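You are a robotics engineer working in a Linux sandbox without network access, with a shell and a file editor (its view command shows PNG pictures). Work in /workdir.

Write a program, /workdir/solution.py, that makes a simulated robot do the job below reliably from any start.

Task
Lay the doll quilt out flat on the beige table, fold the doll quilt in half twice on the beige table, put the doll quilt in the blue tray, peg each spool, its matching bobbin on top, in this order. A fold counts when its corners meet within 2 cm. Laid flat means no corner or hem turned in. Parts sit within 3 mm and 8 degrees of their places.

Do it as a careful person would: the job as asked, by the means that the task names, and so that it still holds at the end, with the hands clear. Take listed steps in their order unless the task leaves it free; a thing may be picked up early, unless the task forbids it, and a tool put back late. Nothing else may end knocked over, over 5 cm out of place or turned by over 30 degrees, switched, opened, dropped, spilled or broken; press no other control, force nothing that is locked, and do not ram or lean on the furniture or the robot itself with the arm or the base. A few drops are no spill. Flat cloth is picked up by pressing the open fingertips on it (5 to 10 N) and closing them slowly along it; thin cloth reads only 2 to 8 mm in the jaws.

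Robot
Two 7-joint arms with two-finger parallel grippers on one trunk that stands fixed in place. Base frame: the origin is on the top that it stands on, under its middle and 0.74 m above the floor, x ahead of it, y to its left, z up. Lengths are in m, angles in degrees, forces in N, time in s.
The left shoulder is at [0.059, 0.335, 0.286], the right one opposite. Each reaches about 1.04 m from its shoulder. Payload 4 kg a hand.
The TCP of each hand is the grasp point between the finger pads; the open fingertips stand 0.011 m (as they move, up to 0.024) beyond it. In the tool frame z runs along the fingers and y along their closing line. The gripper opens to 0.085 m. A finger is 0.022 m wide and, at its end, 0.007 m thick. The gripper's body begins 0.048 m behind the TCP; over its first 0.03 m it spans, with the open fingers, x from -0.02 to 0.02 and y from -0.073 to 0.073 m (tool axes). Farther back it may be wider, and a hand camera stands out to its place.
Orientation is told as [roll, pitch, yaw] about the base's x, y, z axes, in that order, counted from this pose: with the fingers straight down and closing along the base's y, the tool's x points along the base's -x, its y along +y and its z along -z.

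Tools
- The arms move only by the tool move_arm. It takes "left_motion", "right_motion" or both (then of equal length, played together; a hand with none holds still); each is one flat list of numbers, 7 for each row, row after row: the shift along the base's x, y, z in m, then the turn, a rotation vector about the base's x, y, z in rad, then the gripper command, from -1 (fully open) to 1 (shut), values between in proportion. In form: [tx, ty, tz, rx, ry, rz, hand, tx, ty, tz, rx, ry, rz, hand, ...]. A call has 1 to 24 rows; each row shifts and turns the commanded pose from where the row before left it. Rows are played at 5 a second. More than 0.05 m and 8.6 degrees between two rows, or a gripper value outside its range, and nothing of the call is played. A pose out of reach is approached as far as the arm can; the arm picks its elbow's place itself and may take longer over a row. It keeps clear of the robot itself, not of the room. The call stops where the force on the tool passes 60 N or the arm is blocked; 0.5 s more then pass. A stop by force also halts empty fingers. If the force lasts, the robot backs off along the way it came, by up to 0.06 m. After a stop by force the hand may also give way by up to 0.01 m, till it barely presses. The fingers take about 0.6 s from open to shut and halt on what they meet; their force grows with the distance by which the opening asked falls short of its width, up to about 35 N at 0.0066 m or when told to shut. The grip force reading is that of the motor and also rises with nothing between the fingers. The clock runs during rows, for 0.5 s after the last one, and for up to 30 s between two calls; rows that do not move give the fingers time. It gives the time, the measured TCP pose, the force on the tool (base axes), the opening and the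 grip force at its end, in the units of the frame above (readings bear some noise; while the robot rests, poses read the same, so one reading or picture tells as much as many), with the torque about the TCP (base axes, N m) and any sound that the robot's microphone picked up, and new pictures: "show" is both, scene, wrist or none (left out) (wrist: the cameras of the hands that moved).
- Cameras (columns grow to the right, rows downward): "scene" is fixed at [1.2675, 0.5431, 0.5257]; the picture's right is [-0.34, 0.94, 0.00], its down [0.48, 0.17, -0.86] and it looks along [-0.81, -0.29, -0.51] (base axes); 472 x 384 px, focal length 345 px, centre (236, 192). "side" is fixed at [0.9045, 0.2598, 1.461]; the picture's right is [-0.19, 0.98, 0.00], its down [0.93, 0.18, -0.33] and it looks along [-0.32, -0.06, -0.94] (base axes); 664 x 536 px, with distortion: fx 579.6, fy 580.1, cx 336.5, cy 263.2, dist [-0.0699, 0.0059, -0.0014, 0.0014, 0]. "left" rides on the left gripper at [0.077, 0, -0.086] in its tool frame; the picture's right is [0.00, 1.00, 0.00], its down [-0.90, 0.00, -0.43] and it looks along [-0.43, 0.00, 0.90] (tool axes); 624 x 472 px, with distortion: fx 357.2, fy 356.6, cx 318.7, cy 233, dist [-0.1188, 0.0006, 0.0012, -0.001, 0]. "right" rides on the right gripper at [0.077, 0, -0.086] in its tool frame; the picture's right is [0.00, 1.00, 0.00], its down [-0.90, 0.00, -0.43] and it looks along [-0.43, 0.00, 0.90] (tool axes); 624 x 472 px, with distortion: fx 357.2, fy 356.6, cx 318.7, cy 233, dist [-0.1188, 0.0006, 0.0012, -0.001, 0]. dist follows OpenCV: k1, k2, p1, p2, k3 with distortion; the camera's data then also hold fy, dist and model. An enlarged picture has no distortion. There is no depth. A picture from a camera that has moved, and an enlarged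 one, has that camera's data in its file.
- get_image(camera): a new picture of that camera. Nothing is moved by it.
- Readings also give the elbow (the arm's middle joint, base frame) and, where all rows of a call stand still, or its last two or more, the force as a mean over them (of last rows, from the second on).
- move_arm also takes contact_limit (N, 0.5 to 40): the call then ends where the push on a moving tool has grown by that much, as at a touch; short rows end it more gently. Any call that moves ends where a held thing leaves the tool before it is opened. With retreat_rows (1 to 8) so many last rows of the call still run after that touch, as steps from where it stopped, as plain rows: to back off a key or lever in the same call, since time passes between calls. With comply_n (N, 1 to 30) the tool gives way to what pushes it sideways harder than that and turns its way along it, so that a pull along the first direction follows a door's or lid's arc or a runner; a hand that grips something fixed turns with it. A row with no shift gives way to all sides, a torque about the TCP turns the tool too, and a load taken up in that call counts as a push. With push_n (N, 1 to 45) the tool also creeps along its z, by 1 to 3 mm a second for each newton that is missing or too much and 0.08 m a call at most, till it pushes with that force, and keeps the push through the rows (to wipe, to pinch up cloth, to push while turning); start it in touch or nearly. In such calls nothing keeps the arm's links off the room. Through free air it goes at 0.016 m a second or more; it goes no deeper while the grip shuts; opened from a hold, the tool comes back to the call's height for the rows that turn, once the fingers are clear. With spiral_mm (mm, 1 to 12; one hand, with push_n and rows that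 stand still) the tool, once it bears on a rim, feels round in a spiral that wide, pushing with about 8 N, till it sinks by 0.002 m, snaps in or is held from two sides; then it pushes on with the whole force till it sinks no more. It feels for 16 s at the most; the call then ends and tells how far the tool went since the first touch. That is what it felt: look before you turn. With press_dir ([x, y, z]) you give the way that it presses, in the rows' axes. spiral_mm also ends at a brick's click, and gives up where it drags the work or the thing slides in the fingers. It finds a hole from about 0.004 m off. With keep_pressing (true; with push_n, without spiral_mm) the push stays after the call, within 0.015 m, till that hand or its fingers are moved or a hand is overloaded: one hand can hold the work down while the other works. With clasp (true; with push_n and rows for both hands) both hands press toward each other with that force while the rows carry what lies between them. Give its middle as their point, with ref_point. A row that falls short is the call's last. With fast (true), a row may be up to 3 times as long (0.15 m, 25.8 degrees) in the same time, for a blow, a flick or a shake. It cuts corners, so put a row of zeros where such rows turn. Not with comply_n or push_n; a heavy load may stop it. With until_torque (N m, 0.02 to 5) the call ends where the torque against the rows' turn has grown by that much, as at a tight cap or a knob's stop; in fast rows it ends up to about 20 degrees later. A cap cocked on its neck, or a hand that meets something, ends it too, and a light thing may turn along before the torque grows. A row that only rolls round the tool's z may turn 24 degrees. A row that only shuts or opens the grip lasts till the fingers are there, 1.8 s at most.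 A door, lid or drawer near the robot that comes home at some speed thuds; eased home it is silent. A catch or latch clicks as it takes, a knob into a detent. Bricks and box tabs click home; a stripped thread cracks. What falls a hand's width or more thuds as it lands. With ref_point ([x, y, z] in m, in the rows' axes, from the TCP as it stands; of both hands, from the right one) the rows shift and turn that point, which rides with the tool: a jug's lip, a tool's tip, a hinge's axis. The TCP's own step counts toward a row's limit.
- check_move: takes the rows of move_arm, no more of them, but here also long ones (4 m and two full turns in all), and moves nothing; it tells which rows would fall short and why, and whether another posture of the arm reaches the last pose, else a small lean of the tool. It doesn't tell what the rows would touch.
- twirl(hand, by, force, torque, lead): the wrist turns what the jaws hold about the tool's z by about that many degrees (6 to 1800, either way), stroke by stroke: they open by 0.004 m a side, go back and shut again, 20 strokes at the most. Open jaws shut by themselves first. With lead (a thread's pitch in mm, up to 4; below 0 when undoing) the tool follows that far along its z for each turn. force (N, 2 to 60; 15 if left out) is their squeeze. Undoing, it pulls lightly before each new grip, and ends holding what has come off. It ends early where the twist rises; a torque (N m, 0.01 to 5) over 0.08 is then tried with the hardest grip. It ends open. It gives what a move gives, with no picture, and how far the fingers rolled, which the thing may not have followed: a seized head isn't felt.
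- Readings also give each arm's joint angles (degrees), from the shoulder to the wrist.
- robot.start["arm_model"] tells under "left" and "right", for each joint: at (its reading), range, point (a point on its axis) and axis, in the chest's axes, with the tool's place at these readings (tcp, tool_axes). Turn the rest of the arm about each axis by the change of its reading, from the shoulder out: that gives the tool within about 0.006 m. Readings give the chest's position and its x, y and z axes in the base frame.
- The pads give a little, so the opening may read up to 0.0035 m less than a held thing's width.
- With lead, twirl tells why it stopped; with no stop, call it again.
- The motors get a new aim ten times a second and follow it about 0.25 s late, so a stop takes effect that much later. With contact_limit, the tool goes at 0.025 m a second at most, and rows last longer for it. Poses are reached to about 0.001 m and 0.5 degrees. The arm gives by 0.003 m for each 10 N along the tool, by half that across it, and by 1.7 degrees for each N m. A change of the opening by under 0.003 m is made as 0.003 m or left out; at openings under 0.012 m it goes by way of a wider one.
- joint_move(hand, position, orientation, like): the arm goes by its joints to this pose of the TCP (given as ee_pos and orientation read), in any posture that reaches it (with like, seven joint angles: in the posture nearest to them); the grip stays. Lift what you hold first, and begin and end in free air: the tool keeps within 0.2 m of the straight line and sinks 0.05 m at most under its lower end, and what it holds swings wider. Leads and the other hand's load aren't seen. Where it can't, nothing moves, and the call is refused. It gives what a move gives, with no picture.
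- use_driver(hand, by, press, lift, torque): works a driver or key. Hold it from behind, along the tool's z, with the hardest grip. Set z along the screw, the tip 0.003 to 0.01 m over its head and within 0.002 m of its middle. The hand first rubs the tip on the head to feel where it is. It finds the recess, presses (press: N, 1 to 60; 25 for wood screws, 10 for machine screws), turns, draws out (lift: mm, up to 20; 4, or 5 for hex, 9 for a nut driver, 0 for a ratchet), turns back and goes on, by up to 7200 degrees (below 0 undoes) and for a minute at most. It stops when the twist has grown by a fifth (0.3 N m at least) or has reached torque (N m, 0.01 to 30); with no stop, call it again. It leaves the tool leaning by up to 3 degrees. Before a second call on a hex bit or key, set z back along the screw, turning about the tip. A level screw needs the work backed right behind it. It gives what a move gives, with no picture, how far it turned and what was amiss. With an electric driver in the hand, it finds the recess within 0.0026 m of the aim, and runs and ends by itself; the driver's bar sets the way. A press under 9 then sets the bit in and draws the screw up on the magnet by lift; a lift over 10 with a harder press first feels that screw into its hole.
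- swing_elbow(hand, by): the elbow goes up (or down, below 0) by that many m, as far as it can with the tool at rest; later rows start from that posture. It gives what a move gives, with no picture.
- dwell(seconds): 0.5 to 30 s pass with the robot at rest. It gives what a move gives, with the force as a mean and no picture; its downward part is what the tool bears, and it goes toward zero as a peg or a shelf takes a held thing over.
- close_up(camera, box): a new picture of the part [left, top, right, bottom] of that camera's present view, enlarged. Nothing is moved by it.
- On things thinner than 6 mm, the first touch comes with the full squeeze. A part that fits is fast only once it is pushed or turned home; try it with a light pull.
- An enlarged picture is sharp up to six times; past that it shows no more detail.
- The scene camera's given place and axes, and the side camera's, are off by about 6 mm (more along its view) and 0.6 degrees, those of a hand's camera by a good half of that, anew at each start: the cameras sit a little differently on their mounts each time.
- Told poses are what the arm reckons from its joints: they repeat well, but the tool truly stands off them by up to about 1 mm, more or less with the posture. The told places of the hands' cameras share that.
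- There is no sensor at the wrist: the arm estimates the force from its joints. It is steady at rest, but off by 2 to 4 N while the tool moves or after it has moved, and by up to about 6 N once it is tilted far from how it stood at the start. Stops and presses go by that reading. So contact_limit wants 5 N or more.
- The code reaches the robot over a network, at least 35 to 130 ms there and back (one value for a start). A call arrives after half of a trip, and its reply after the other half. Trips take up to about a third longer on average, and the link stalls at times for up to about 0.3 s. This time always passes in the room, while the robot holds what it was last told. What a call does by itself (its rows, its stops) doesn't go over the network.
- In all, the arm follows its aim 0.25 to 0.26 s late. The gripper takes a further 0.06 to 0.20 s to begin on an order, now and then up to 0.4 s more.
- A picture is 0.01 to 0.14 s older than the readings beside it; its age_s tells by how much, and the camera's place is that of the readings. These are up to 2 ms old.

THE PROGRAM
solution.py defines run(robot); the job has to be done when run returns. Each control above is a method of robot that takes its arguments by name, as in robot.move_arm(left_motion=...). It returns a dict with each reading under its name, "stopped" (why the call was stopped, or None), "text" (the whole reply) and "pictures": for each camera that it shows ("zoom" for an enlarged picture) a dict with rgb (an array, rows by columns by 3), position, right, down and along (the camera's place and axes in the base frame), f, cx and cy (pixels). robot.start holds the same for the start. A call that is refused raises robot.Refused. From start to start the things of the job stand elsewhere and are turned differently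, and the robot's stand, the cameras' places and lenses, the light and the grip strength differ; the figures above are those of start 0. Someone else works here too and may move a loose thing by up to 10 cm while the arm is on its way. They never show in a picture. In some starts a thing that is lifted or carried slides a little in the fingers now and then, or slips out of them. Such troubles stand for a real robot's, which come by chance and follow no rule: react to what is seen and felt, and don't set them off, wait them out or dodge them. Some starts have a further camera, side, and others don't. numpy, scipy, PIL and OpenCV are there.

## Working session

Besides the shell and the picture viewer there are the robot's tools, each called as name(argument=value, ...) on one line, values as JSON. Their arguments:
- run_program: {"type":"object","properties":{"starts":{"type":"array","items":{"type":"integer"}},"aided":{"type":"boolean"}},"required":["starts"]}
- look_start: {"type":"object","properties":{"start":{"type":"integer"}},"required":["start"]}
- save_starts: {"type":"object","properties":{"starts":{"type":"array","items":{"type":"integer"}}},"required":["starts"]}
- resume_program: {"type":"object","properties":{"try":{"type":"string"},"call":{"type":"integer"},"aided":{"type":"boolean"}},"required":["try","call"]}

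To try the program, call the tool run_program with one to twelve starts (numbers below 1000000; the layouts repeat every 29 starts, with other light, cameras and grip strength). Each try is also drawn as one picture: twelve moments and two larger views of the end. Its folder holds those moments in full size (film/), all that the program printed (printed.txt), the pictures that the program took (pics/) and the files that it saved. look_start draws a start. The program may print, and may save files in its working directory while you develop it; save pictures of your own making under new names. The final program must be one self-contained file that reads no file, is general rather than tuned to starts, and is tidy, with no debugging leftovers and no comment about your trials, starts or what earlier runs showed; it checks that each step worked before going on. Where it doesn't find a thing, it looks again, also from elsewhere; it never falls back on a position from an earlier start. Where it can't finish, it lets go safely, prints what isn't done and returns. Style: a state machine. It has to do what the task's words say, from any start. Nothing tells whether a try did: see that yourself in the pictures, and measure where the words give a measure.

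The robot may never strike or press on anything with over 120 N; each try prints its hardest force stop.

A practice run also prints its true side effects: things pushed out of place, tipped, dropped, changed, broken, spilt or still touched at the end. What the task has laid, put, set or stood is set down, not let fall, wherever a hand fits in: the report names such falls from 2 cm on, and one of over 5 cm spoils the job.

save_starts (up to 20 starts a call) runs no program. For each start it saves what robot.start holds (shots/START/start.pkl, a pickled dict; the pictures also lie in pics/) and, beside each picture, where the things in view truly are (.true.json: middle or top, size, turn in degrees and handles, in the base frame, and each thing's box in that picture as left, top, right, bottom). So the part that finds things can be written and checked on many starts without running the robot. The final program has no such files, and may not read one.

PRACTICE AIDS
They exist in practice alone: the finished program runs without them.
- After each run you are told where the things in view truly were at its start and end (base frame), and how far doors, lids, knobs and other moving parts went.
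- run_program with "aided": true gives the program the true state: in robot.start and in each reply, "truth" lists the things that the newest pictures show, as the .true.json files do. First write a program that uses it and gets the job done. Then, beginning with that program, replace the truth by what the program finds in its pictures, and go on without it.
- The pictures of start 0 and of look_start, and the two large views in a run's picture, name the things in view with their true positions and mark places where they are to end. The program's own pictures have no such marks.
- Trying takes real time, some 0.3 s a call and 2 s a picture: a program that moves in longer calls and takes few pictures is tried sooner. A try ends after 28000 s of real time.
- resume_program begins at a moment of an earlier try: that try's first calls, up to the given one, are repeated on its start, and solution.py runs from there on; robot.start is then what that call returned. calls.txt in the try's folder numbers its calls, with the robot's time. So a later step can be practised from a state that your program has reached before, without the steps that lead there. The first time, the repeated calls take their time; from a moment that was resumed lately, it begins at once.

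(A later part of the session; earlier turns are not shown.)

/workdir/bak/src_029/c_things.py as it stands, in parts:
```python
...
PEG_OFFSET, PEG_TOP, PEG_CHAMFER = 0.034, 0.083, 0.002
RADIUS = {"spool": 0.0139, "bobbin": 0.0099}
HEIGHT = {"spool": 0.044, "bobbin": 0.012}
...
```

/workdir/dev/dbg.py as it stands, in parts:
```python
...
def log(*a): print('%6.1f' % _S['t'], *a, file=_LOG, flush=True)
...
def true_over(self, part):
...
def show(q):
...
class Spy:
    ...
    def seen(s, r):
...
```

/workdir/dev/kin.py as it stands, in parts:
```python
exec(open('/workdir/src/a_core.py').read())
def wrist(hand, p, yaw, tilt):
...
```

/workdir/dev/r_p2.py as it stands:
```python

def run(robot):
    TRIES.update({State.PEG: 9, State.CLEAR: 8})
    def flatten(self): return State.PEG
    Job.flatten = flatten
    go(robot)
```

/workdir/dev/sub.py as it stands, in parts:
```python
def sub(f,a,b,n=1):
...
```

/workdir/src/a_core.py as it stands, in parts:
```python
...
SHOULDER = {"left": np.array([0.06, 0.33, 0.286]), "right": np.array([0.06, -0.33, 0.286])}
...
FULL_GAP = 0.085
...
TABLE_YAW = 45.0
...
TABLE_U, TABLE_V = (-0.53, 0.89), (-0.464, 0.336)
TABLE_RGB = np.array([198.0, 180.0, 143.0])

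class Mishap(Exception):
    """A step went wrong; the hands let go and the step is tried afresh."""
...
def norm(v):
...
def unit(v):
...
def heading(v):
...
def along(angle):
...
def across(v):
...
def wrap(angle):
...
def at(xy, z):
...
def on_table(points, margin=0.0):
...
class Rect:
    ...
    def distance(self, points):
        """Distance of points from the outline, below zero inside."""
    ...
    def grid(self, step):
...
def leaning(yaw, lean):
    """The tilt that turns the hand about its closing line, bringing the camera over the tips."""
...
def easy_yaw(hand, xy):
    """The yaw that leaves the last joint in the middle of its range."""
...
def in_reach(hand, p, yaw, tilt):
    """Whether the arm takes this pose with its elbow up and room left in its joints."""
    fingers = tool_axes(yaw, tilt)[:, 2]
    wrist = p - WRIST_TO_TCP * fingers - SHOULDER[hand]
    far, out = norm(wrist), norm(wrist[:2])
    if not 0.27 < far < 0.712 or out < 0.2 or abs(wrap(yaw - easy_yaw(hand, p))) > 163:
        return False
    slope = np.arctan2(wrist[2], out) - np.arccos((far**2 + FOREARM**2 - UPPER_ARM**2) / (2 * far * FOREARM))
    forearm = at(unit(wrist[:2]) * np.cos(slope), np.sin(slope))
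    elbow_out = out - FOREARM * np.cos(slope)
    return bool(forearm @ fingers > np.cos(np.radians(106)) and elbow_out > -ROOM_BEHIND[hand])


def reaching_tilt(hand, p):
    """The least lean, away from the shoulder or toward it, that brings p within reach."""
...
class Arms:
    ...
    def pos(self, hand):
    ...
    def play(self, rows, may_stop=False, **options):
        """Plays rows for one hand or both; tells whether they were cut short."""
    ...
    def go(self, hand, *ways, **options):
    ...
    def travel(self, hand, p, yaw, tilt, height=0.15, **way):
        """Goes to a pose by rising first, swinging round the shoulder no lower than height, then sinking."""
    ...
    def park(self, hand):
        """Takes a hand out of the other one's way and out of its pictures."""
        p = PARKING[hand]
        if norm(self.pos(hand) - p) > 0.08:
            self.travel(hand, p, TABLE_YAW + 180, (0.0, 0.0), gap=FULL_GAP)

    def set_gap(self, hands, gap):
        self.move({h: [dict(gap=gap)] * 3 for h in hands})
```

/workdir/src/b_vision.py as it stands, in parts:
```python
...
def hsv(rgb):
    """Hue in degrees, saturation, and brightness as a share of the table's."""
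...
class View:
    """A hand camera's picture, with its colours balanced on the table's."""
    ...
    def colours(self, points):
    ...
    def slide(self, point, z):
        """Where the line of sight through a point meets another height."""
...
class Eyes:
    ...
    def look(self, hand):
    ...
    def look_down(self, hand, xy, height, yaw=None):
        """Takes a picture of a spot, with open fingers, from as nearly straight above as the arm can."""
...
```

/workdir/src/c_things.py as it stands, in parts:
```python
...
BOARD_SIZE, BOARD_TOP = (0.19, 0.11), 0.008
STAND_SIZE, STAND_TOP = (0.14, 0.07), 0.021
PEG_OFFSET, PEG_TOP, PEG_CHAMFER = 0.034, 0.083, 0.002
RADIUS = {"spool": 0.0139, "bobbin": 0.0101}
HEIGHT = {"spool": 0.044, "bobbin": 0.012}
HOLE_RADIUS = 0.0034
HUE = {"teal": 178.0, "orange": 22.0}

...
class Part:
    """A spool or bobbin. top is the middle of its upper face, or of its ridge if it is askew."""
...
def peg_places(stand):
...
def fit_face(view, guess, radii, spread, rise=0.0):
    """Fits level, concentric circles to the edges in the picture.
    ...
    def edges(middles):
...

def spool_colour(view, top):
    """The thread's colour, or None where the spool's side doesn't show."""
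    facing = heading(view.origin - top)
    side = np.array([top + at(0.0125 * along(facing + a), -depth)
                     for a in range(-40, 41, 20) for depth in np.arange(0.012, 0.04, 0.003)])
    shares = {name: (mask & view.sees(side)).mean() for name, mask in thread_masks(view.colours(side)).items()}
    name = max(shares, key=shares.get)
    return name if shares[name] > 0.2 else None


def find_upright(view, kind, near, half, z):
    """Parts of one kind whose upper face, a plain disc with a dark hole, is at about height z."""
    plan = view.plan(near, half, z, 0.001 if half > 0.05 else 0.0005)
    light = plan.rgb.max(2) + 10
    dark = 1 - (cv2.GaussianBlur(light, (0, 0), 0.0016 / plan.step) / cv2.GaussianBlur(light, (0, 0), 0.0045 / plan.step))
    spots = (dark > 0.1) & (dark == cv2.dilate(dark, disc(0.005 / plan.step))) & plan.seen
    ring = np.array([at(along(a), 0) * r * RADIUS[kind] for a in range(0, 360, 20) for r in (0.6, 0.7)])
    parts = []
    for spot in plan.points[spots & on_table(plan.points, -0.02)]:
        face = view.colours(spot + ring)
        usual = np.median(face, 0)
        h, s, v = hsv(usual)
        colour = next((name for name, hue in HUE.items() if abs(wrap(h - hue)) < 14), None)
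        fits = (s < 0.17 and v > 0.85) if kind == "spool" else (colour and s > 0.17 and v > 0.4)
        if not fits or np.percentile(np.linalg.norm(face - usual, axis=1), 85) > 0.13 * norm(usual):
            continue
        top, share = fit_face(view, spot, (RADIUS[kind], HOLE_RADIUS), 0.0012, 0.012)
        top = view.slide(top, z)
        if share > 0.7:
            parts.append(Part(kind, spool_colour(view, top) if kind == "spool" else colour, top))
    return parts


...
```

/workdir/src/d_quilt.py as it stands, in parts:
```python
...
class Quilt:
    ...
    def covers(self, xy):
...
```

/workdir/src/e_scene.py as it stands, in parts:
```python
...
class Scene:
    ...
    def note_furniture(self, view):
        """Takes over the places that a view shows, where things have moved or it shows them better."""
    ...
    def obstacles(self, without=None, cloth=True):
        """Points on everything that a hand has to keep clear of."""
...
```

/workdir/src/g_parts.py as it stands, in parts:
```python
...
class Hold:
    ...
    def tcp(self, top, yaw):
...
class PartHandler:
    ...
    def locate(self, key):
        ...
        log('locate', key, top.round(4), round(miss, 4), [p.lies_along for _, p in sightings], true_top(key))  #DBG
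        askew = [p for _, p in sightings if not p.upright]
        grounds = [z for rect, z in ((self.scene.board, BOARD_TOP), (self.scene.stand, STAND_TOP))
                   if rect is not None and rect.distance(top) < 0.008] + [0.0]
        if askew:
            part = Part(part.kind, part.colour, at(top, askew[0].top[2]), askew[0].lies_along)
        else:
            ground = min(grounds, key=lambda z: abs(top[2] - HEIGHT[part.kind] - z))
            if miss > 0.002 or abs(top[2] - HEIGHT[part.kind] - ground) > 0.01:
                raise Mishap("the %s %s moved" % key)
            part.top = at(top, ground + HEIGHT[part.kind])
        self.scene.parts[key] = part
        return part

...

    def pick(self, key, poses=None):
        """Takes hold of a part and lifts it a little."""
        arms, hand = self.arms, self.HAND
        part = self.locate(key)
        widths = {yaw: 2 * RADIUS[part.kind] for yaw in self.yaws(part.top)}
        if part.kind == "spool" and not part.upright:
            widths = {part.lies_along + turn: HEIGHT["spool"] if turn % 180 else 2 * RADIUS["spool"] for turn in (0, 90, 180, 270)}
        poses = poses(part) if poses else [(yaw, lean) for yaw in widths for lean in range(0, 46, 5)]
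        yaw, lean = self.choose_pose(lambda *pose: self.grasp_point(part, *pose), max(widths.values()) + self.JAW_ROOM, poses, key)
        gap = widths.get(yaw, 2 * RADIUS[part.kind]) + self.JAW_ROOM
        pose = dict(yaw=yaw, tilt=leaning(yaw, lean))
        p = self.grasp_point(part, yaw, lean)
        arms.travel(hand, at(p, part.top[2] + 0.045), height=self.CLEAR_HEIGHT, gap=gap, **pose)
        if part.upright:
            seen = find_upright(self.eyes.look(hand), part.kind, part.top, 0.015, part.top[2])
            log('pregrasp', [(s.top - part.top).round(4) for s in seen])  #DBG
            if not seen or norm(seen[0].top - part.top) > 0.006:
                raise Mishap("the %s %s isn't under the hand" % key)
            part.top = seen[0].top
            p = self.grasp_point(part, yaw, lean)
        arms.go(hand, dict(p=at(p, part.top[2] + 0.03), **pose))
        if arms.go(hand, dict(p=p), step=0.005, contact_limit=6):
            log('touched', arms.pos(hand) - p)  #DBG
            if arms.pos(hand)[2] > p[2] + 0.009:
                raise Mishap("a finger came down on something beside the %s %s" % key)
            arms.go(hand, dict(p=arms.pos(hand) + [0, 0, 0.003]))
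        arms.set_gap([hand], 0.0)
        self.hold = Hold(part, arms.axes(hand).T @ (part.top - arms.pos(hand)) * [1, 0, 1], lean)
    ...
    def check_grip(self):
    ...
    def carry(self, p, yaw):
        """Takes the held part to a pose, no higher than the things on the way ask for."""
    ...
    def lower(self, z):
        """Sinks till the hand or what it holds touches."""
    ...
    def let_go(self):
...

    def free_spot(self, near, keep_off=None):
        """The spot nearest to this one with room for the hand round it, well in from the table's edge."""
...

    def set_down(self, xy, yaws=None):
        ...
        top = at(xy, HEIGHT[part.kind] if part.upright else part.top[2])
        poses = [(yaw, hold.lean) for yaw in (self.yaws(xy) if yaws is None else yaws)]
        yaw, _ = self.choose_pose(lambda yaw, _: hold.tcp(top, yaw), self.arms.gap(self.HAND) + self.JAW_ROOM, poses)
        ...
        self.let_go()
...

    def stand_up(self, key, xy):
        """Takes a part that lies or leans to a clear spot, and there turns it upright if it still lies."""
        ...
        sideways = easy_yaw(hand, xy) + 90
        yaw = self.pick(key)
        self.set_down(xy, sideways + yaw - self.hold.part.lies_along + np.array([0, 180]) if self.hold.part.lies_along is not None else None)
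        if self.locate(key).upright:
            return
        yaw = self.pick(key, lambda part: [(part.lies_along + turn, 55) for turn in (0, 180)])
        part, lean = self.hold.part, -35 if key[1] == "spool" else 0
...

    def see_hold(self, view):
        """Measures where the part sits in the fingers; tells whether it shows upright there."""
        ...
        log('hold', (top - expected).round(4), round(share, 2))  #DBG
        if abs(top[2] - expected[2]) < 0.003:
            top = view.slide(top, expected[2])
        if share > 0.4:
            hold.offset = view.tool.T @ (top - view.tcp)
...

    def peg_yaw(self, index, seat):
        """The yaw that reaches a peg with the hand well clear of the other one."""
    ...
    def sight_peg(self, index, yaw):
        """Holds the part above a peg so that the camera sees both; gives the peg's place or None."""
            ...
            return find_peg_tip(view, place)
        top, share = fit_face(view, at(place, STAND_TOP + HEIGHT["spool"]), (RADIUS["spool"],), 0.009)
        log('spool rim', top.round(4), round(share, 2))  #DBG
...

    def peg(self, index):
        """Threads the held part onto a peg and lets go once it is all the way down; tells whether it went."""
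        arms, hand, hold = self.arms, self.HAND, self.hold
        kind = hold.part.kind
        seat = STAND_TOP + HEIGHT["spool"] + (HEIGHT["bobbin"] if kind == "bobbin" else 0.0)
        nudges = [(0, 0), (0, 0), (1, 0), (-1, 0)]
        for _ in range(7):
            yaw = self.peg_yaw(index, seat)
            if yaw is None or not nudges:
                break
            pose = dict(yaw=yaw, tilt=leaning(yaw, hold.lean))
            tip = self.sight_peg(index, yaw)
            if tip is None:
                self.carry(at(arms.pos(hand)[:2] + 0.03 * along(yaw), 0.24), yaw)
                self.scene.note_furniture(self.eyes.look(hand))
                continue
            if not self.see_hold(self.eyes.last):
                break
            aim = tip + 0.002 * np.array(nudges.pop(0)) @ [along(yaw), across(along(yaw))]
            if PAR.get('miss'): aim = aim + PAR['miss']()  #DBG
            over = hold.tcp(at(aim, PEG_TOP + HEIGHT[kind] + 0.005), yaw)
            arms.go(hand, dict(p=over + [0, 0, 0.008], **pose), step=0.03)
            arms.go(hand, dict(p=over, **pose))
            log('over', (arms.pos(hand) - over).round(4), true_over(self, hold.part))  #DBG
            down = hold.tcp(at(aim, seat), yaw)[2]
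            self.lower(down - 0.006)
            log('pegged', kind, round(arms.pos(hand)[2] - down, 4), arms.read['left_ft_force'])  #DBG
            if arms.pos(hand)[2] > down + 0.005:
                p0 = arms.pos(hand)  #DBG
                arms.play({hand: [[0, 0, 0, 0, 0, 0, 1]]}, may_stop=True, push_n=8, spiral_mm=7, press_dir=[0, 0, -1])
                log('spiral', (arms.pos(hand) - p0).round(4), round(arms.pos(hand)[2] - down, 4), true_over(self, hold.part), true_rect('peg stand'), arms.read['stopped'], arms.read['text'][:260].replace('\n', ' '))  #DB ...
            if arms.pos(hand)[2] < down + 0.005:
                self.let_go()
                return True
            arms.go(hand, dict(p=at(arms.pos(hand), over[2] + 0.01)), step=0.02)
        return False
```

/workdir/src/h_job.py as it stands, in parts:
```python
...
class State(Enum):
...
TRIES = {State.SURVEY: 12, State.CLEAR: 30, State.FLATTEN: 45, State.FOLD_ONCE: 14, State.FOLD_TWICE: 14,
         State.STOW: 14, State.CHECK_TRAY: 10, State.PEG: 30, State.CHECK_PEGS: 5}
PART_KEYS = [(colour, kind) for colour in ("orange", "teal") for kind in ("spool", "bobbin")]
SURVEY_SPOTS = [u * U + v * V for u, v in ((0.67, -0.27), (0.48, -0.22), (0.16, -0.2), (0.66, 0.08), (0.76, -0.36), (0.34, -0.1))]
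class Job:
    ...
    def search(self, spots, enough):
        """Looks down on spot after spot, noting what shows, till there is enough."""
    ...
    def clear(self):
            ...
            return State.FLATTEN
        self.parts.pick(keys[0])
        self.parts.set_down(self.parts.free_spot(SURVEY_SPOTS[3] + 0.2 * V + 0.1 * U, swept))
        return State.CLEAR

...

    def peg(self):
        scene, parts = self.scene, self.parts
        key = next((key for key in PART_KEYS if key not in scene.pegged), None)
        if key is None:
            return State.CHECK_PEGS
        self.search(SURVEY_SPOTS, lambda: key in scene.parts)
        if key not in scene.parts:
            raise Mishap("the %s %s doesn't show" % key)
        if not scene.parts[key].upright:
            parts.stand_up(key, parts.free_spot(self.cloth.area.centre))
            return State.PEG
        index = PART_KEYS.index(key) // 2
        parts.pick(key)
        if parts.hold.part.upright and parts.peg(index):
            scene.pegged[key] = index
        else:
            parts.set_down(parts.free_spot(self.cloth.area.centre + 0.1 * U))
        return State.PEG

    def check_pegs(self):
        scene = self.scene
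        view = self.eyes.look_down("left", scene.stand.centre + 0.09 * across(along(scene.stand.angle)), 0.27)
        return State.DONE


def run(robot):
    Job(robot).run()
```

```bash
cd /workdir && tail -32 runs/047_start8/log.txt | cut -c1-200; tail -18 runs/047_start8/calls.txt | cut -c1-160; ls runs/047_start8/film
```

```text
 147.3    pic v032_left
 152.2    pic v033_left
 152.2 tray [ 0.2296 -0.1442] 131.0 ([0.227, -0.147], 41.0)
 157.3    ELBOW v 0.226 [0.4032, 0.5175, 0.3309] [24.6, -5.3, 43.7, 109.9, 15.4, 54.8, -32.2]
 157.3    pic v034_left
 157.3 part Part(kind='bobbin', colour='teal', top=array([0.35567158, 0.71295831, 0.016     ]), lies_along=None) ([0.36, 0.712], [0.0, 0.012], 0)
 160.7    STOP stopped in row 8 (left hand): the force on the tool passed its limit at 60 N (the readings are from after the stop); the commanded pose is now the mea
 160.7 MISHAP stopped in row 8 (left hand): the force on the tool passed its limit at 60 N (the readings are from after the stop); the commanded pose is now the measured one
 160.7 == PEG  real 239 calls 116 j3 [26.7, 67.0] elbow v 0.169
 165.0    pic v035_left
 165.0 stand [0.6481 0.346 ] 29.0 ([0.652, 0.344], 29.0)
 168.6    pic v036_left
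 173.7    pic v037_left
 173.7 tray [ 0.2301 -0.1457] 131.0 ([0.227, -0.147], 41.0)
 179.0    ELBOW v 0.260 [0.4036, 0.517, 0.3312] [52.8, -10.6, 66.0, 109.5, 23.6, 58.3, -40.2]
 179.0    pic v038_left
 179.0 part Part(kind='bobbin', colour='teal', top=array([0.35581872, 0.71310777, 0.016     ]), lies_along=None) ([0.36, 0.712], [0.0, 0.012], 0)
 182.8    ELBOW v 0.264 [0.3497, 0.647, 0.2233] [78.5, -14.0, 115.5, 122.8, 39.0, 32.1, -42.2]
 182.8    STOP stopped in row 7 (left hand): the arm was blocked (upper arm on something outside); the commanded pose is now the measured one
 182.8 MISHAP stopped in row 7 (left hand): the arm was blocked (upper arm on something outside); the commanded pose is now the measured one
 182.8 == PEG  real 268 calls 125 j3 [115.5, 67.0] elbow v 0.264
 186.8    pic v039_left
 186.8 stand [0.6486 0.3461] 29.0 ([0.652, 0.344], 29.0)
 190.3    pic v040_left
 195.2    pic v041_left
 195.2 tray [ 0.2309 -0.1461] 131.0 ([0.227, -0.147], 41.0)
 200.4    ELBOW v 0.270 [0.4555, 0.3483, 0.3313] [115.3, -39.2, 70.0, 103.0, 50.0, 86.8, -62.0]
 200.4    STOP stopped in row 14 (left hand): the arm was blocked (forearm on something outside); the commanded pose is now the measured one
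 200.4 MISHAP stopped in row 14 (left hand): the arm was blocked (forearm on something outside); the commanded pose is now the measured one
 202.4    ELBOW v 0.274 [0.4715, 0.3878, 0.3116] [115.3, -41.8, 76.7, 99.8, 50.6, 87.1, -63.2]
 202.4    STOP stopped in row 4 (left hand): the arm was blocked (forearm on something outside); the commanded pose is now the measured one
 202.4 END real 292 calls 133 Q [(807, -86, 1), (719, -182, 5), (668, 15, 1), (832, 81, 2)] open 0.29 top 0.072 pair 176 all 285
116 160.7 s move_arm
117 165.0 s move_arm
118 165.0 s get_image
119 168.6 s move_arm
120 168.6 s get_image
121 173.7 s move_arm
122 173.8 s get_image
123 179.0 s move_arm
124 179.0 s get_image
125 182.8 s move_arm
126 186.8 s move_arm
127 186.8 s get_image
128 190.3 s move_arm
129 190.4 s get_image
130 195.2 s move_arm
131 195.2 s get_image
132 200.4 s move_arm
133 202.4 s move_arm
00_0s.png
01_19s.png
02_34s.png
03_54s.png
04_66s.png
05_83s.png
06_93s.png
07_113s.png
08_127s.png
09_152s.png
10_174s.png
11_202s.png
```

View /workdir/runs/047_start8/film.png

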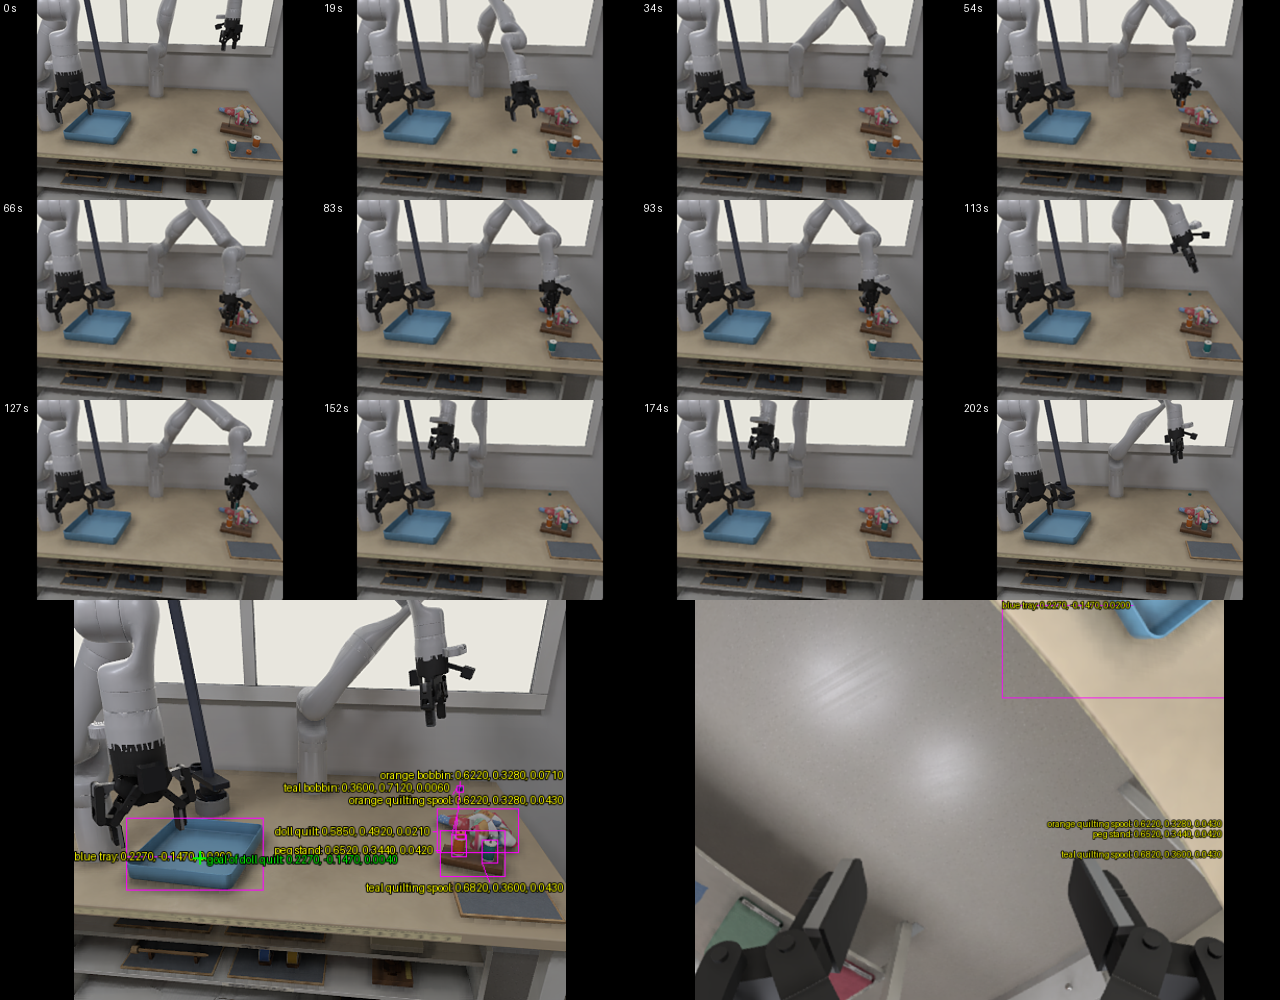

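```bash
cd /workdir && for d in runs/027_* runs/028_*; do echo -n "$(basename $d): "; grep -o 'j3 \[[^]]*\]' $d/log.txt | sed 's/j3 //; s/\.[0-9]//g; s/ //g' | tr '\n' ' ' | cut -c1-230; echo; done; dev/fl.sh 028 | cut -c1-420
```

```text
027_start0: [31,-82] [-20,-82] [17,-82] [17,-82] [-3,-82] [28,-21] [32,-26] [30,-24] [27,-26] [21,-23] [20,-24] [21,-24] [24,-8] [18,-16] [23,-15] 

027_start13: [49,-36] [-6,-36] [-6,-36] [6,-36] [18,-7] [14,-5] [13,-11] [12,-4] [11,-5] [11,-12] [10,-18] [10,-17] [12,-13] [8,-13] 

027_start16: [19,71] [-32,71] [-32,71] [-16,71] [-1,17] [4,14] [-35,3] [-29,32] [2,29] [3,38] [10,33] [10,26] 

027_start18: [26,-71] [-25,-71] [-25,-71] [-5,-70] [-1,-37] [-4,-35] [-6,-46] [-19,-9] [2,-15] [2,-15] [3,-10] [6,-15] 

027_start26: [18,-36] [-33,-36] [-33,-36] [-10,-36] [37,11] [-5,-2] [-9,-10] [-9,-10] [-12,-14] [-7,-9] [-5,-7] [-8,-13] 

027_start3: [27,67] [-22,67] [-22,67] [-27,67] [-7,16] [-4,10] [-17,46] [-1,27] [14,-0] [16,-8] [13,-6] [15,-12] 

027_start5: [39,-70] [-11,-70] [-11,-70] [3,-70] [34,-28] [25,-34] [26,-35] [22,-30] [21,-29] [26,-37] [21,-32] [25,-33] [17,-29] [16,-33] 

027_start9: [20,67] [-19,67] [-16,67] [-15,67] [-3,14] [-4,9] [-5,-2] [-5,-7] [-8,-11] [-4,-22] [-9,-12] [-4,-11] [-4,-13] [1,-18] 

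028_start1: [25,67] [-26,67] [-26,67] [-9,67] [-7,60] [19,27] [21,7] [20,-2] [19,-1] [42,-9] [47,-15] [48,-26] [44,-16] [38,-10] [44,-14] [25,1] [43,-9] [42,-6] [19,20] 

028_start10: [17,-70] [-33,-70] [-33,-70] [-20,-70] [30,-8] [30,-11] [21,5] [57,-10] [56,-8] [7,-19] [28,-19] [29,-22] [11,1] [31,2] [14,-5] [13,-3] 

028_start11: [18,-36] [-33,-36] [5,-36] [5,-36] [-14,-36] [21,11] [19,21] [16,24] [15,19] [18,24] [13,22] [11,24] [-3,11] [47,8] [39,46] [21,46] [8,46] [14,45] [10,46] [10,44] [17,45] 

028_start13: [49,-36] [-6,-36] [-6,-36] [5,-36] [18,-6] [13,-0] [28,-8] [-7,-12] [-6,-10] [-5,-9] [1,16] [25,-4] [17,-7] [16,-12] [12,-8] [11,-10] 

028_start18: [26,-71] [-25,-71] [-25,-71] [27,-70] [-4,-70] [13,-33] [13,-32] [12,-26] [12,-26] [13,-26] [12,-22] [12,-27] [10,-21] [14,-28] [10,-24] [9,-19] [14,-23] [-1,-3] [-12,12] 

028_start2: [32,-57] [-20,-57] [18,-57] [18,-57] [-1,-57] [0,-11] [1,-10] [18,-26] [31,-22] [25,-17] [27,-19] [23,-15] [23,-16] [2,6] [18,-14] [18,-17] [19,-16] 

028_start21: [38,-57] [-13,-57] [23,-57] [28,-57] [28,-57] [-2,-57] [-11,-4] [8,-18] [3,-18] [2,-17] [4,-16] [5,-14] [-2,-0] [11,-16] [31,-11] [19,-13] [20,-17] [18,-20] 

028_start23: [31,-71] [-19,-71] [16,-71] [16,-71] [-2,-71] [21,-36] [21,-34] [18,-31] [16,-30] [14,-32] [11,-30] [12,-34] [9,-27] [10,-27] [11,-30] [9,-26] [10,-30] 

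028_start4: [49,-57] [-5,-57] [24,-57] [24,-57] [2,-57] [3,-57] [41,-57] [3,-57] [37,-11] [38,-9] [30,18] [47,7] [54,6] [56,8] [45,12] [52,7] [34,34] 

028_start6: [48,-83] [-6,-82] [26,-82] [26,-82] [-3,-82] [10,-39] [11,-36] [12,-34] [7,-15] [25,-17] [27,-18] [26,-18] [25,-18] [25,-19] [23,-19] [22,-16] [19,-15] 

028_start7: [25,67] [-25,67] [-25,67] [-9,67] [-7,54] [36,94] [10,97] [10,94] [-3,23] [2,36] [2,34] [3,38] [3,36] [1,31] [1,31] [2,35] 

028_start8: [25,67] [-24,67] [2,67] [15,67] [2,67] [22,12] [20,15] [18,11] [17,4] [18,1] [-4,28] [16,5] [17,6] [17,5] [16,-1] [15,-1] [15,-7] 

028_start1: SURVEY@0 CLEAR@6 .26 D .34 D .35 L(.274,0.5) .48 L(.239,1.0) .63 L(.257,0.97) .63 L(.243,1.0) .67 L(.285,1.0) .88 S .97F FOLD_ONCE@130 FOLD_TWICE@138 .48 [340x166 14] STOW@150 .32 [254x206 195] .32 D .41 L(.302,1.0) .38 L(.331,0.51) .65 D .44 L(.384,0.43) 489.7 END real 1702 calls 230
028_start10: SURVEY@0 CLEAR@6 .25 D .35 L(.268,0.79) .31 L(.276,0.11) .41 D .23 L(.238,0.32) .27 L(.302,0.01) .27 L(.229,0.7) .61 L(.284,1.0) .75 L(.328,1.0) .72 D .39 L(.355,0.28) .35 L(.295,0.8) .68 L(.285,0.95) .71 L(.316,1.0) 469.9 END real 1717 calls 202
028_start11: SURVEY@0 CLEAR@6 .26 D .39 L(.233,0.77) .58 L(.321,1.0) .74 L(.297,1.0) .85 S .97F FOLD_ONCE@97 FOLD_TWICE@105 .49 [342x168 11] STOW@117 .25 [174x176 25] <stopped in row 20 (left hand): the arm was blocked (hand on > .06 [74x115 72] .07 D .28 D <the left hand falls short> .10 D <the quilt has moved> .10 D <the quilt has moved> .09 D <the quilt has moved> .09 D <the quilt has moved> .09 D <the quilt has m
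028_start13: SURVEY@0 CLEAR@6 .27 D .39 L(.271,0.91) .58 L(.325,1.0) <stopped in row 3 (right hand): the held thing left the tool;> .24 L(.273,0.21) .33 L(.261,0.91) .35 L(.325,0.75) .35 L(.323,0.84) .67 D .35 L(.282,0.9) .25 L(.296,0.92) .60 L(.297,1.0) .82 S .94 S .95 S 413.6 END real 1434 calls 201
028_start18: SURVEY@0 CLEAR@6 .29 D <the left hand has no cloth> .28 D .58 L(.281,1.0) .73 L(.294,1.0) .77 L(.322,1.0) .74 L(.324,1.0) .65 L(.328,1.0) .78 S .95 S .96 S .99F FOLD_ONCE@130 FOLD_TWICE@138 .49 [340x168 4] STOW@150 .26 [182x178 37] .26 D .29 D .28 D <the left hand has no cloth> 419.4 END real 1282 calls 192
028_start2: SURVEY@0 CLEAR@6 .30 D .44 D .45 D .54 L(.311,0.95) <the left hand has no cloth> .53 L(.284,1.0) .76 L(.311,0.89) .77 L(.307,1.0) .76 L(.312,0.94) .77 L(.316,1.0) .76 D .29 L(.336,0.71) .27 L(.355,0.66) .30 L(.269,0.7) .33 D 458.4 END real 1537 calls 201
028_start21: SURVEY@0 CLEAR@6 .26 D .24 D .37 L(.235,0.94) .71 L(.294,0.86) .67 L(.26,1.0) .72 L(.277,0.93) .59 L(.248,1.0) .76 D .47 L(.225,1.0) .59 L(.283,0.03) .73 L(.32,1.0) .79 S .83 L(.333,1.0) <stopped in row 3 (left hand): the held thing left the tool; > .22 D 496.5 END real 1539 calls 240
028_start23: SURVEY@0 CLEAR@6 .30 D .45 L(.256,1.0) .87 L(.273,1.0) .93 S .98 S .98 L(.333,1.0) .93 S .96 S .98 S .99 L(.335,1.0) .83 S .98 S .99 S .98 L(.329,1.0) 368.8 END real 1088 calls 192
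028_start4: SURVEY@0 CLEAR@6 .30 D <the quilt has moved> .30 D <the quilt has moved> .30 D <the left hand has no cloth> .31 D .50 L(.314,1.0) .39 L(.305,0.11) .33 D .35 L(.329,1.0) .29 L(.274,0.95) .61 L(.301,1.0) .71 L(.326,1.0) .75 L(.32,1.0) .73 D .41 L(.288,1.0) 407.8 END real 1268 calls 194
028_start6: SURVEY@0 CLEAR@6 .28 D .24 L(.272,0.74) .32 L(.263,0.87) .28 L(.278,0.77) .27 D .34 L(.298,1.0) .73 L(.328,1.0) .76 L(.326,1.0) <the left hand has no cloth> .71 L(.324,1.0) <the left hand has no cloth> .62 L(.324,1.0) <the left hand has no cloth> .62 L(.326,1.0) <the left hand has no cloth> .54 L(.319,1.0) .37 L(.308,1.0) .75 L(.328,1.0) 403.7 END real 1469 calls 199
028_start7: SURVEY@0 CLEAR@6 .27 D .26 D .42 L(.309,1.0) <the left hand falls short> <the right hand falls short> <the right hand falls short> .34 L(.278,0.37) .50 L(.312,0.01) .41 L(.262,0.96) .79 S .94 S .95 S .96 L(.322,1.0) .83 S .97 S 343.6 END real 1128 calls 170
028_start8: SURVEY@0 CLEAR@6 <the teal bobbin isn't in the hand> .28 D .44 L(.244,0.2) .42 L(.229,1.0) .42 L(.289,0.66) .69 L(.309,1.0) .59 L(.306,1.0) .73 D .42 L(.315,0.29) <the left hand has no cloth> .40 L(.338,0.34) <the left hand has no cloth> .40 L(.336,0.21) .34 L(.251,1.0) .68 L(.308,0.97) .76 L(.334,1.0) .54 L(.325,1.0) 435.7 END real 1413 calls 209
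```

```bash
cd /workdir && cp -r src bak/src_048 && python3 - <<'E'
exec(open('dev/sub.py').read())
A='src/a_core.py'; G='src/g_parts.py'; H='src/h_job.py'; B='src/b_vision.py'
sub(A,"""TABLE_RGB = np""","""WALL_ROOM = 0.13
TABLE_RGB = np""")
sub(A,"""    if not 0.27 < far < 0.712 or out < 0.2 or abs(wrap(yaw - easy_yaw(hand, p))) > 163:
        return False
""","""    if not 0.27 < far < 0.712 or out < 0.2 or abs(wrap(yaw - easy_yaw(hand, p))) > 163:
        return False
    if max(p[:2] @ V, (SHOULDER[hand] + wrist)[:2] @ V) > TABLE_V[1] - WALL_ROOM:
        return False
""")
sub(A,'''with its elbow up and room left in its joints."""''','''with its elbow up, room left in its joints, and clear of the wall."""''')
sub(A,"""            self.travel(hand, p, TABLE_YAW + 180, (0.0, 0.0), gap=FULL_GAP)
""","""            self.travel(hand, p, TABLE_YAW + 180, (0.0, 0.0), gap=FULL_GAP)
        self.straighten(hand)

    def straighten(self, hand):
        \"\"\"Brings the elbow back up over the line from shoulder to hand where it has strayed. For free air only.\"\"\"
        joints, p = self.joints(hand), self.pos(hand)
        if abs(joints[2]) > 40:
            swing = heading(p - SHOULDER[hand]) * (-1 if hand == "left" else 1)
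            with suppress(self.robot.Refused):
                self.read = self.robot.joint_move(hand=hand, position=p.tolist(), orientation=self.read[hand + "_orientation"],
                                                  like=[swing, 20, 0, joints[3], 0, 60, joints[6]])
            log('straighten', hand, joints, self.joints(hand), (self.pos(hand) - p).round(4))  #DBG
""")
sub(B,"""gap=FULL_GAP)
                    return self.look(hand)""","""gap=FULL_GAP)
                    if p[2] > 0.2:
                        self.arms.straighten(hand)
                    return self.look(hand)""")
sub('src/c_things.py','"bobbin": 0.0101','"bobbin": 0.0099')
sub('src/c_things.py',"(s < 0.17 and v > 0.85)","(s < 0.17 and v > 0.7)")
sub(G,"""            if miss > 0.002 or abs(top[2] - HEIGHT[part.kind] - ground) > 0.01:
""","""            if miss > 0.002:
""")
sub(G,'''    def pick(self, key, poses=None):
        """Takes hold of a part and lifts it a little."""''','''    def pick(self, key, goal, poses=None):
        """Takes hold of a part, leaning the hand at least as much as it will have to at the goal."""''')
sub(G,"""        poses = poses(part) if poses else [(yaw, lean) for yaw in widths for lean in range(0, 46, 5)]
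""","""        least = norm(reaching_tilt(hand, at(goal + 0.02 * unit(goal - SHOULDER[hand][:2]), self.CLEAR_HEIGHT)))
        poses = poses(part) if poses else [(yaw, lean) for yaw in widths for lean in range(0, 46, 5) if lean >= least]
""")
sub(G,"""            seen = find_upright(self.eyes.look(hand), part.kind, part.top, 0.015, part.top[2])
            log('pregrasp', [(s.top - part.top).round(4) for s in seen])  #DBG
            if not seen or norm(seen[0].top - part.top) > 0.006:
                raise Mishap("the %s %s isn't under the hand" % key)
            part.top = seen[0].top
""","""            top, share = fit_face(self.eyes.look(hand), part.top, (RADIUS[part.kind], HOLE_RADIUS), 0.004)
            log('pregrasp', (top - part.top).round(4), round(share, 2))  #DBG
            if share < 0.55:
                raise Mishap("the %s %s isn't under the hand" % key)
            part.top = top
""")
s=open(G).read()
i=s.index("    def free_spot("); j=s.index("        poses = [(yaw, hold.lean) for yaw in")
s=s[:i]+'''    def ground(self, xy):
        board = self.scene.board
        return BOARD_TOP if board is not None and board.distance(xy) < 0 else 0.0

    def free_spot(self, near, keep_off=None):
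        """The level spot nearest to this one with room for the hand round it, well in from the table's edges."""
        scene = self.scene
        spots = View.grid(SHOULDER[self.HAND], 0.8, 0.0, 0.01).reshape(-1, 3)[:, :2]
        reach = np.linalg.norm(spots - SHOULDER[self.HAND][:2], axis=1)
        spots = spots[on_table(spots, 0.06) & (spots @ V < 0.12) & (reach > 0.36) & (reach < 0.78)]
        for rect, inside in ((scene.board, -0.025), (scene.tray, -1.0)):
            if rect is not None:
                spots = spots[(rect.distance(spots) > 0.035) | (rect.distance(spots) < inside)]
        if scene.quilt is not None:
            spots = spots[~scene.quilt.covers(spots)]
        points = scene.obstacles()
        room = cKDTree(points[points[:, 2] > BOARD_TOP, :2]).query(spots)[0]
        if keep_off is not None:
            room = np.minimum(room, keep_off.distance(spots) - 0.015)
        return spots[(np.linalg.norm(spots - near[:2], axis=1) - 30 * np.minimum(room, 0.055)).argmin()]

    def set_down(self, xy, yaws=None):
        """Puts the held part down the way up that it was taken."""
        hold, part = self.hold, self.hold.part
        top = at(xy, self.ground(xy) + (HEIGHT[part.kind] if part.upright else part.top[2]))
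'''+s[j:]
s=s.replace("        yaw = self.pick(key)\n","        yaw = self.pick(key, xy)\n").replace("self.pick(key, lambda part","self.pick(key, xy, lambda part")
s=s.replace("""        if abs(top[2] - expected[2]) < 0.003:
            top = view.slide(top, expected[2])
""","""        if abs(top[2] - expected[2]) < 0.004:
            top[2] = expected[2]
""")
i=s.index("    def peg(self, index):")
s=s[:i]+'''    def peg(self, index):
        """Threads the held part onto a peg and lets go once it is all the way down; tells whether it went."""
        arms, hand, hold = self.arms, self.HAND, self.hold
        kind = hold.part.kind
        for _ in range(4):
            yaw = self.peg_yaw(index, SEAT[kind])
            if yaw is None:
                break
            pose = dict(yaw=yaw, tilt=leaning(yaw, hold.lean))
            tip = self.sight_peg(index, yaw)
            if tip is None:
                self.carry(at(arms.pos(hand)[:2] + 0.03 * along(yaw), 0.24), yaw)
                self.scene.note_furniture(self.eyes.look(hand))
                continue
            if not self.see_hold(self.eyes.last):
                break
            over = hold.tcp(at(tip, PEG_TOP + HEIGHT[kind] + 0.005), yaw)
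            arms.go(hand, dict(p=over + [0, 0, 0.008], **pose), step=0.03)
            arms.go(hand, dict(p=over, **pose))
            log('over', (arms.pos(hand) - over).round(4), true_over(self, hold.part))  #DBG
            down = hold.tcp(at(tip, SEAT[kind]), yaw)[2]
            self.lower(down - 0.006)
            log('pegged', kind, round(arms.pos(hand)[2] - down, 4), arms.read['left_ft_force'])  #DBG
            if arms.pos(hand)[2] > down + 0.006:
                p0 = arms.pos(hand)  #DBG
                arms.play({hand: [[0, 0, 0, 0, 0, 0, 1]]}, may_stop=True, push_n=8, spiral_mm=7, press_dir=[0, 0, -1])
                log('spiral', (arms.pos(hand) - p0).round(4), round(arms.pos(hand)[2] - down, 4), true_over(self, hold.part), arms.read['stopped'])  #DBG
                self.check_grip()
            if arms.pos(hand)[2] < down + 0.006:
                self.let_go()
                return True
            arms.go(hand, dict(p=at(arms.pos(hand), over[2] + 0.01)), step=0.02)
        return False

    def seated(self, key, index):
        """Whether a part shows as the topmost one on a peg, at the height that it has there."""
        colour, kind = key
        for side in (-1, 1, -2):
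            spot = peg_places(self.scene.stand)[index] + 0.05 * side * across(along(self.scene.stand.angle))
            view = self.eyes.look_down(self.HAND, spot, 0.27)
            self.scene.note_furniture(view)
            top, share = fit_face(view, at(peg_places(self.scene.stand)[index], SEAT[kind]), (RADIUS[kind],), 0.007)
            log('seated', key, (top[:2] - peg_places(self.scene.stand)[index]).round(4), round(share, 2), part_colour(view, kind, top))  #DBG
            if share > 0.6 and part_colour(view, kind, top) == colour:
                return True
        return False
'''
s=s.replace("""at(place, STAND_TOP + HEIGHT["spool"]), (RADIUS""","""at(place, SEAT["spool"]), (RADIUS""")
open(G,'w').write(s)
C='src/c_things.py'
sub(C,"HOLE_RADIUS = 0.0034\n",'SEAT = {"spool": STAND_TOP + HEIGHT["spool"], "bobbin": STAND_TOP + sum(HEIGHT.values())}\nHOLE_RADIUS = 0.0034\n')
sub(C,'''def spool_colour(view, top):
    """The thread's colour, or None where the spool's side doesn't show."""
''','''def face_colours(view, kind, top):
    return view.colours(top + np.array([at(along(a), 0) * r * RADIUS[kind] for a in range(0, 360, 20) for r in (0.6, 0.7)]))


def part_colour(view, kind, top):
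    """The colour of a bobbin's face or of a spool's thread, or None where it doesn't show."""
    if kind == "bobbin":
        h, s, v = hsv(np.median(face_colours(view, kind, top), 0))
        return next((name for name, hue in HUE.items() if abs(wrap(h - hue)) < 14 and s > 0.17 and v > 0.4), None)
''')
sub(C,"""    ring = np.array([at(along(a), 0) * r * RADIUS[kind] for a in range(0, 360, 20) for r in (0.6, 0.7)])
    parts = []""","""    parts = []""")
sub(C,"""        face = view.colours(spot + ring)
        usual = np.median(face, 0)
        h, s, v = hsv(usual)
        colour = next((name for name, hue in HUE.items() if abs(wrap(h - hue)) < 14), None)
        fits = (s < 0.17 and v > 0.7) if kind == "spool" else (colour and s > 0.17 and v > 0.4)
""","""        face = face_colours(view, kind, spot)
        usual = np.median(face, 0)
        _, s, v = hsv(usual)
        fits = (s < 0.17 and v > 0.7) if kind == "spool" else part_colour(view, kind, spot)
""")
sub(C,"""            parts.append(Part(kind, spool_colour(view, top) if kind == "spool" else colour, top))""","""            parts.append(Part(kind, part_colour(view, kind, top), top))""")
sub(H,"""        self.parts.pick(keys[0])
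        self.parts.set_down(self.parts.free_spot(SURVEY_SPOTS[3] + 0.2 * V + 0.1 * U, swept))
""","""        spot = self.parts.free_spot(self.scene.parts[keys[0]].top, swept)
        self.parts.pick(keys[0], spot)
        self.parts.set_down(spot)
""")
s=open(H).read()
i=s.index("    def peg(self):"); j=s.index("def run(robot)")
s=s[:i]+'''    def peg(self):
        scene, parts = self.scene, self.parts
        key = next(key for key in PART_KEYS if key not in scene.pegged)
        self.search(SURVEY_SPOTS, lambda: key in scene.parts)
        if key not in scene.parts:
            raise Mishap("the %s %s doesn't show" % key)
        if not scene.parts[key].upright:
            parts.stand_up(key, parts.free_spot(self.cloth.area.centre))
            return State.PEG
        index = PART_KEYS.index(key) // 2
        parts.pick(key, peg_places(scene.stand)[index])
        if parts.hold.part.upright and parts.peg(index):
            scene.pegged[key] = index
        else:
            parts.set_down(parts.free_spot(self.cloth.area.centre + 0.1 * U))
        return State.CHECK_PEGS

    def check_pegs(self):
        \"\"\"Looks at the pile that was last added to, and at both once they are complete.\"\"\"
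        pegged = self.scene.pegged
        keys = [key for key in pegged if key[1] == "bobbin"] if len(pegged) == len(PART_KEYS) else list(pegged)[-1:]
        for key in keys:
            if not self.parts.seated(key, pegged[key]):
                print("the %s %s doesn't sit on its peg" % key)
                del pegged[key]
        return State.DONE if len(pegged) == len(PART_KEYS) else State.PEG


'''+s[j:]
s=s.replace("State.CHECK_PEGS: 5","State.CHECK_PEGS: 40")
open(H,'w').write(s)
E
sed -i 's/State.PEG: 9/State.PEG: 10/' dev/r_p2.py; dev/build.sh r_p2
```

```text
(no output)
```

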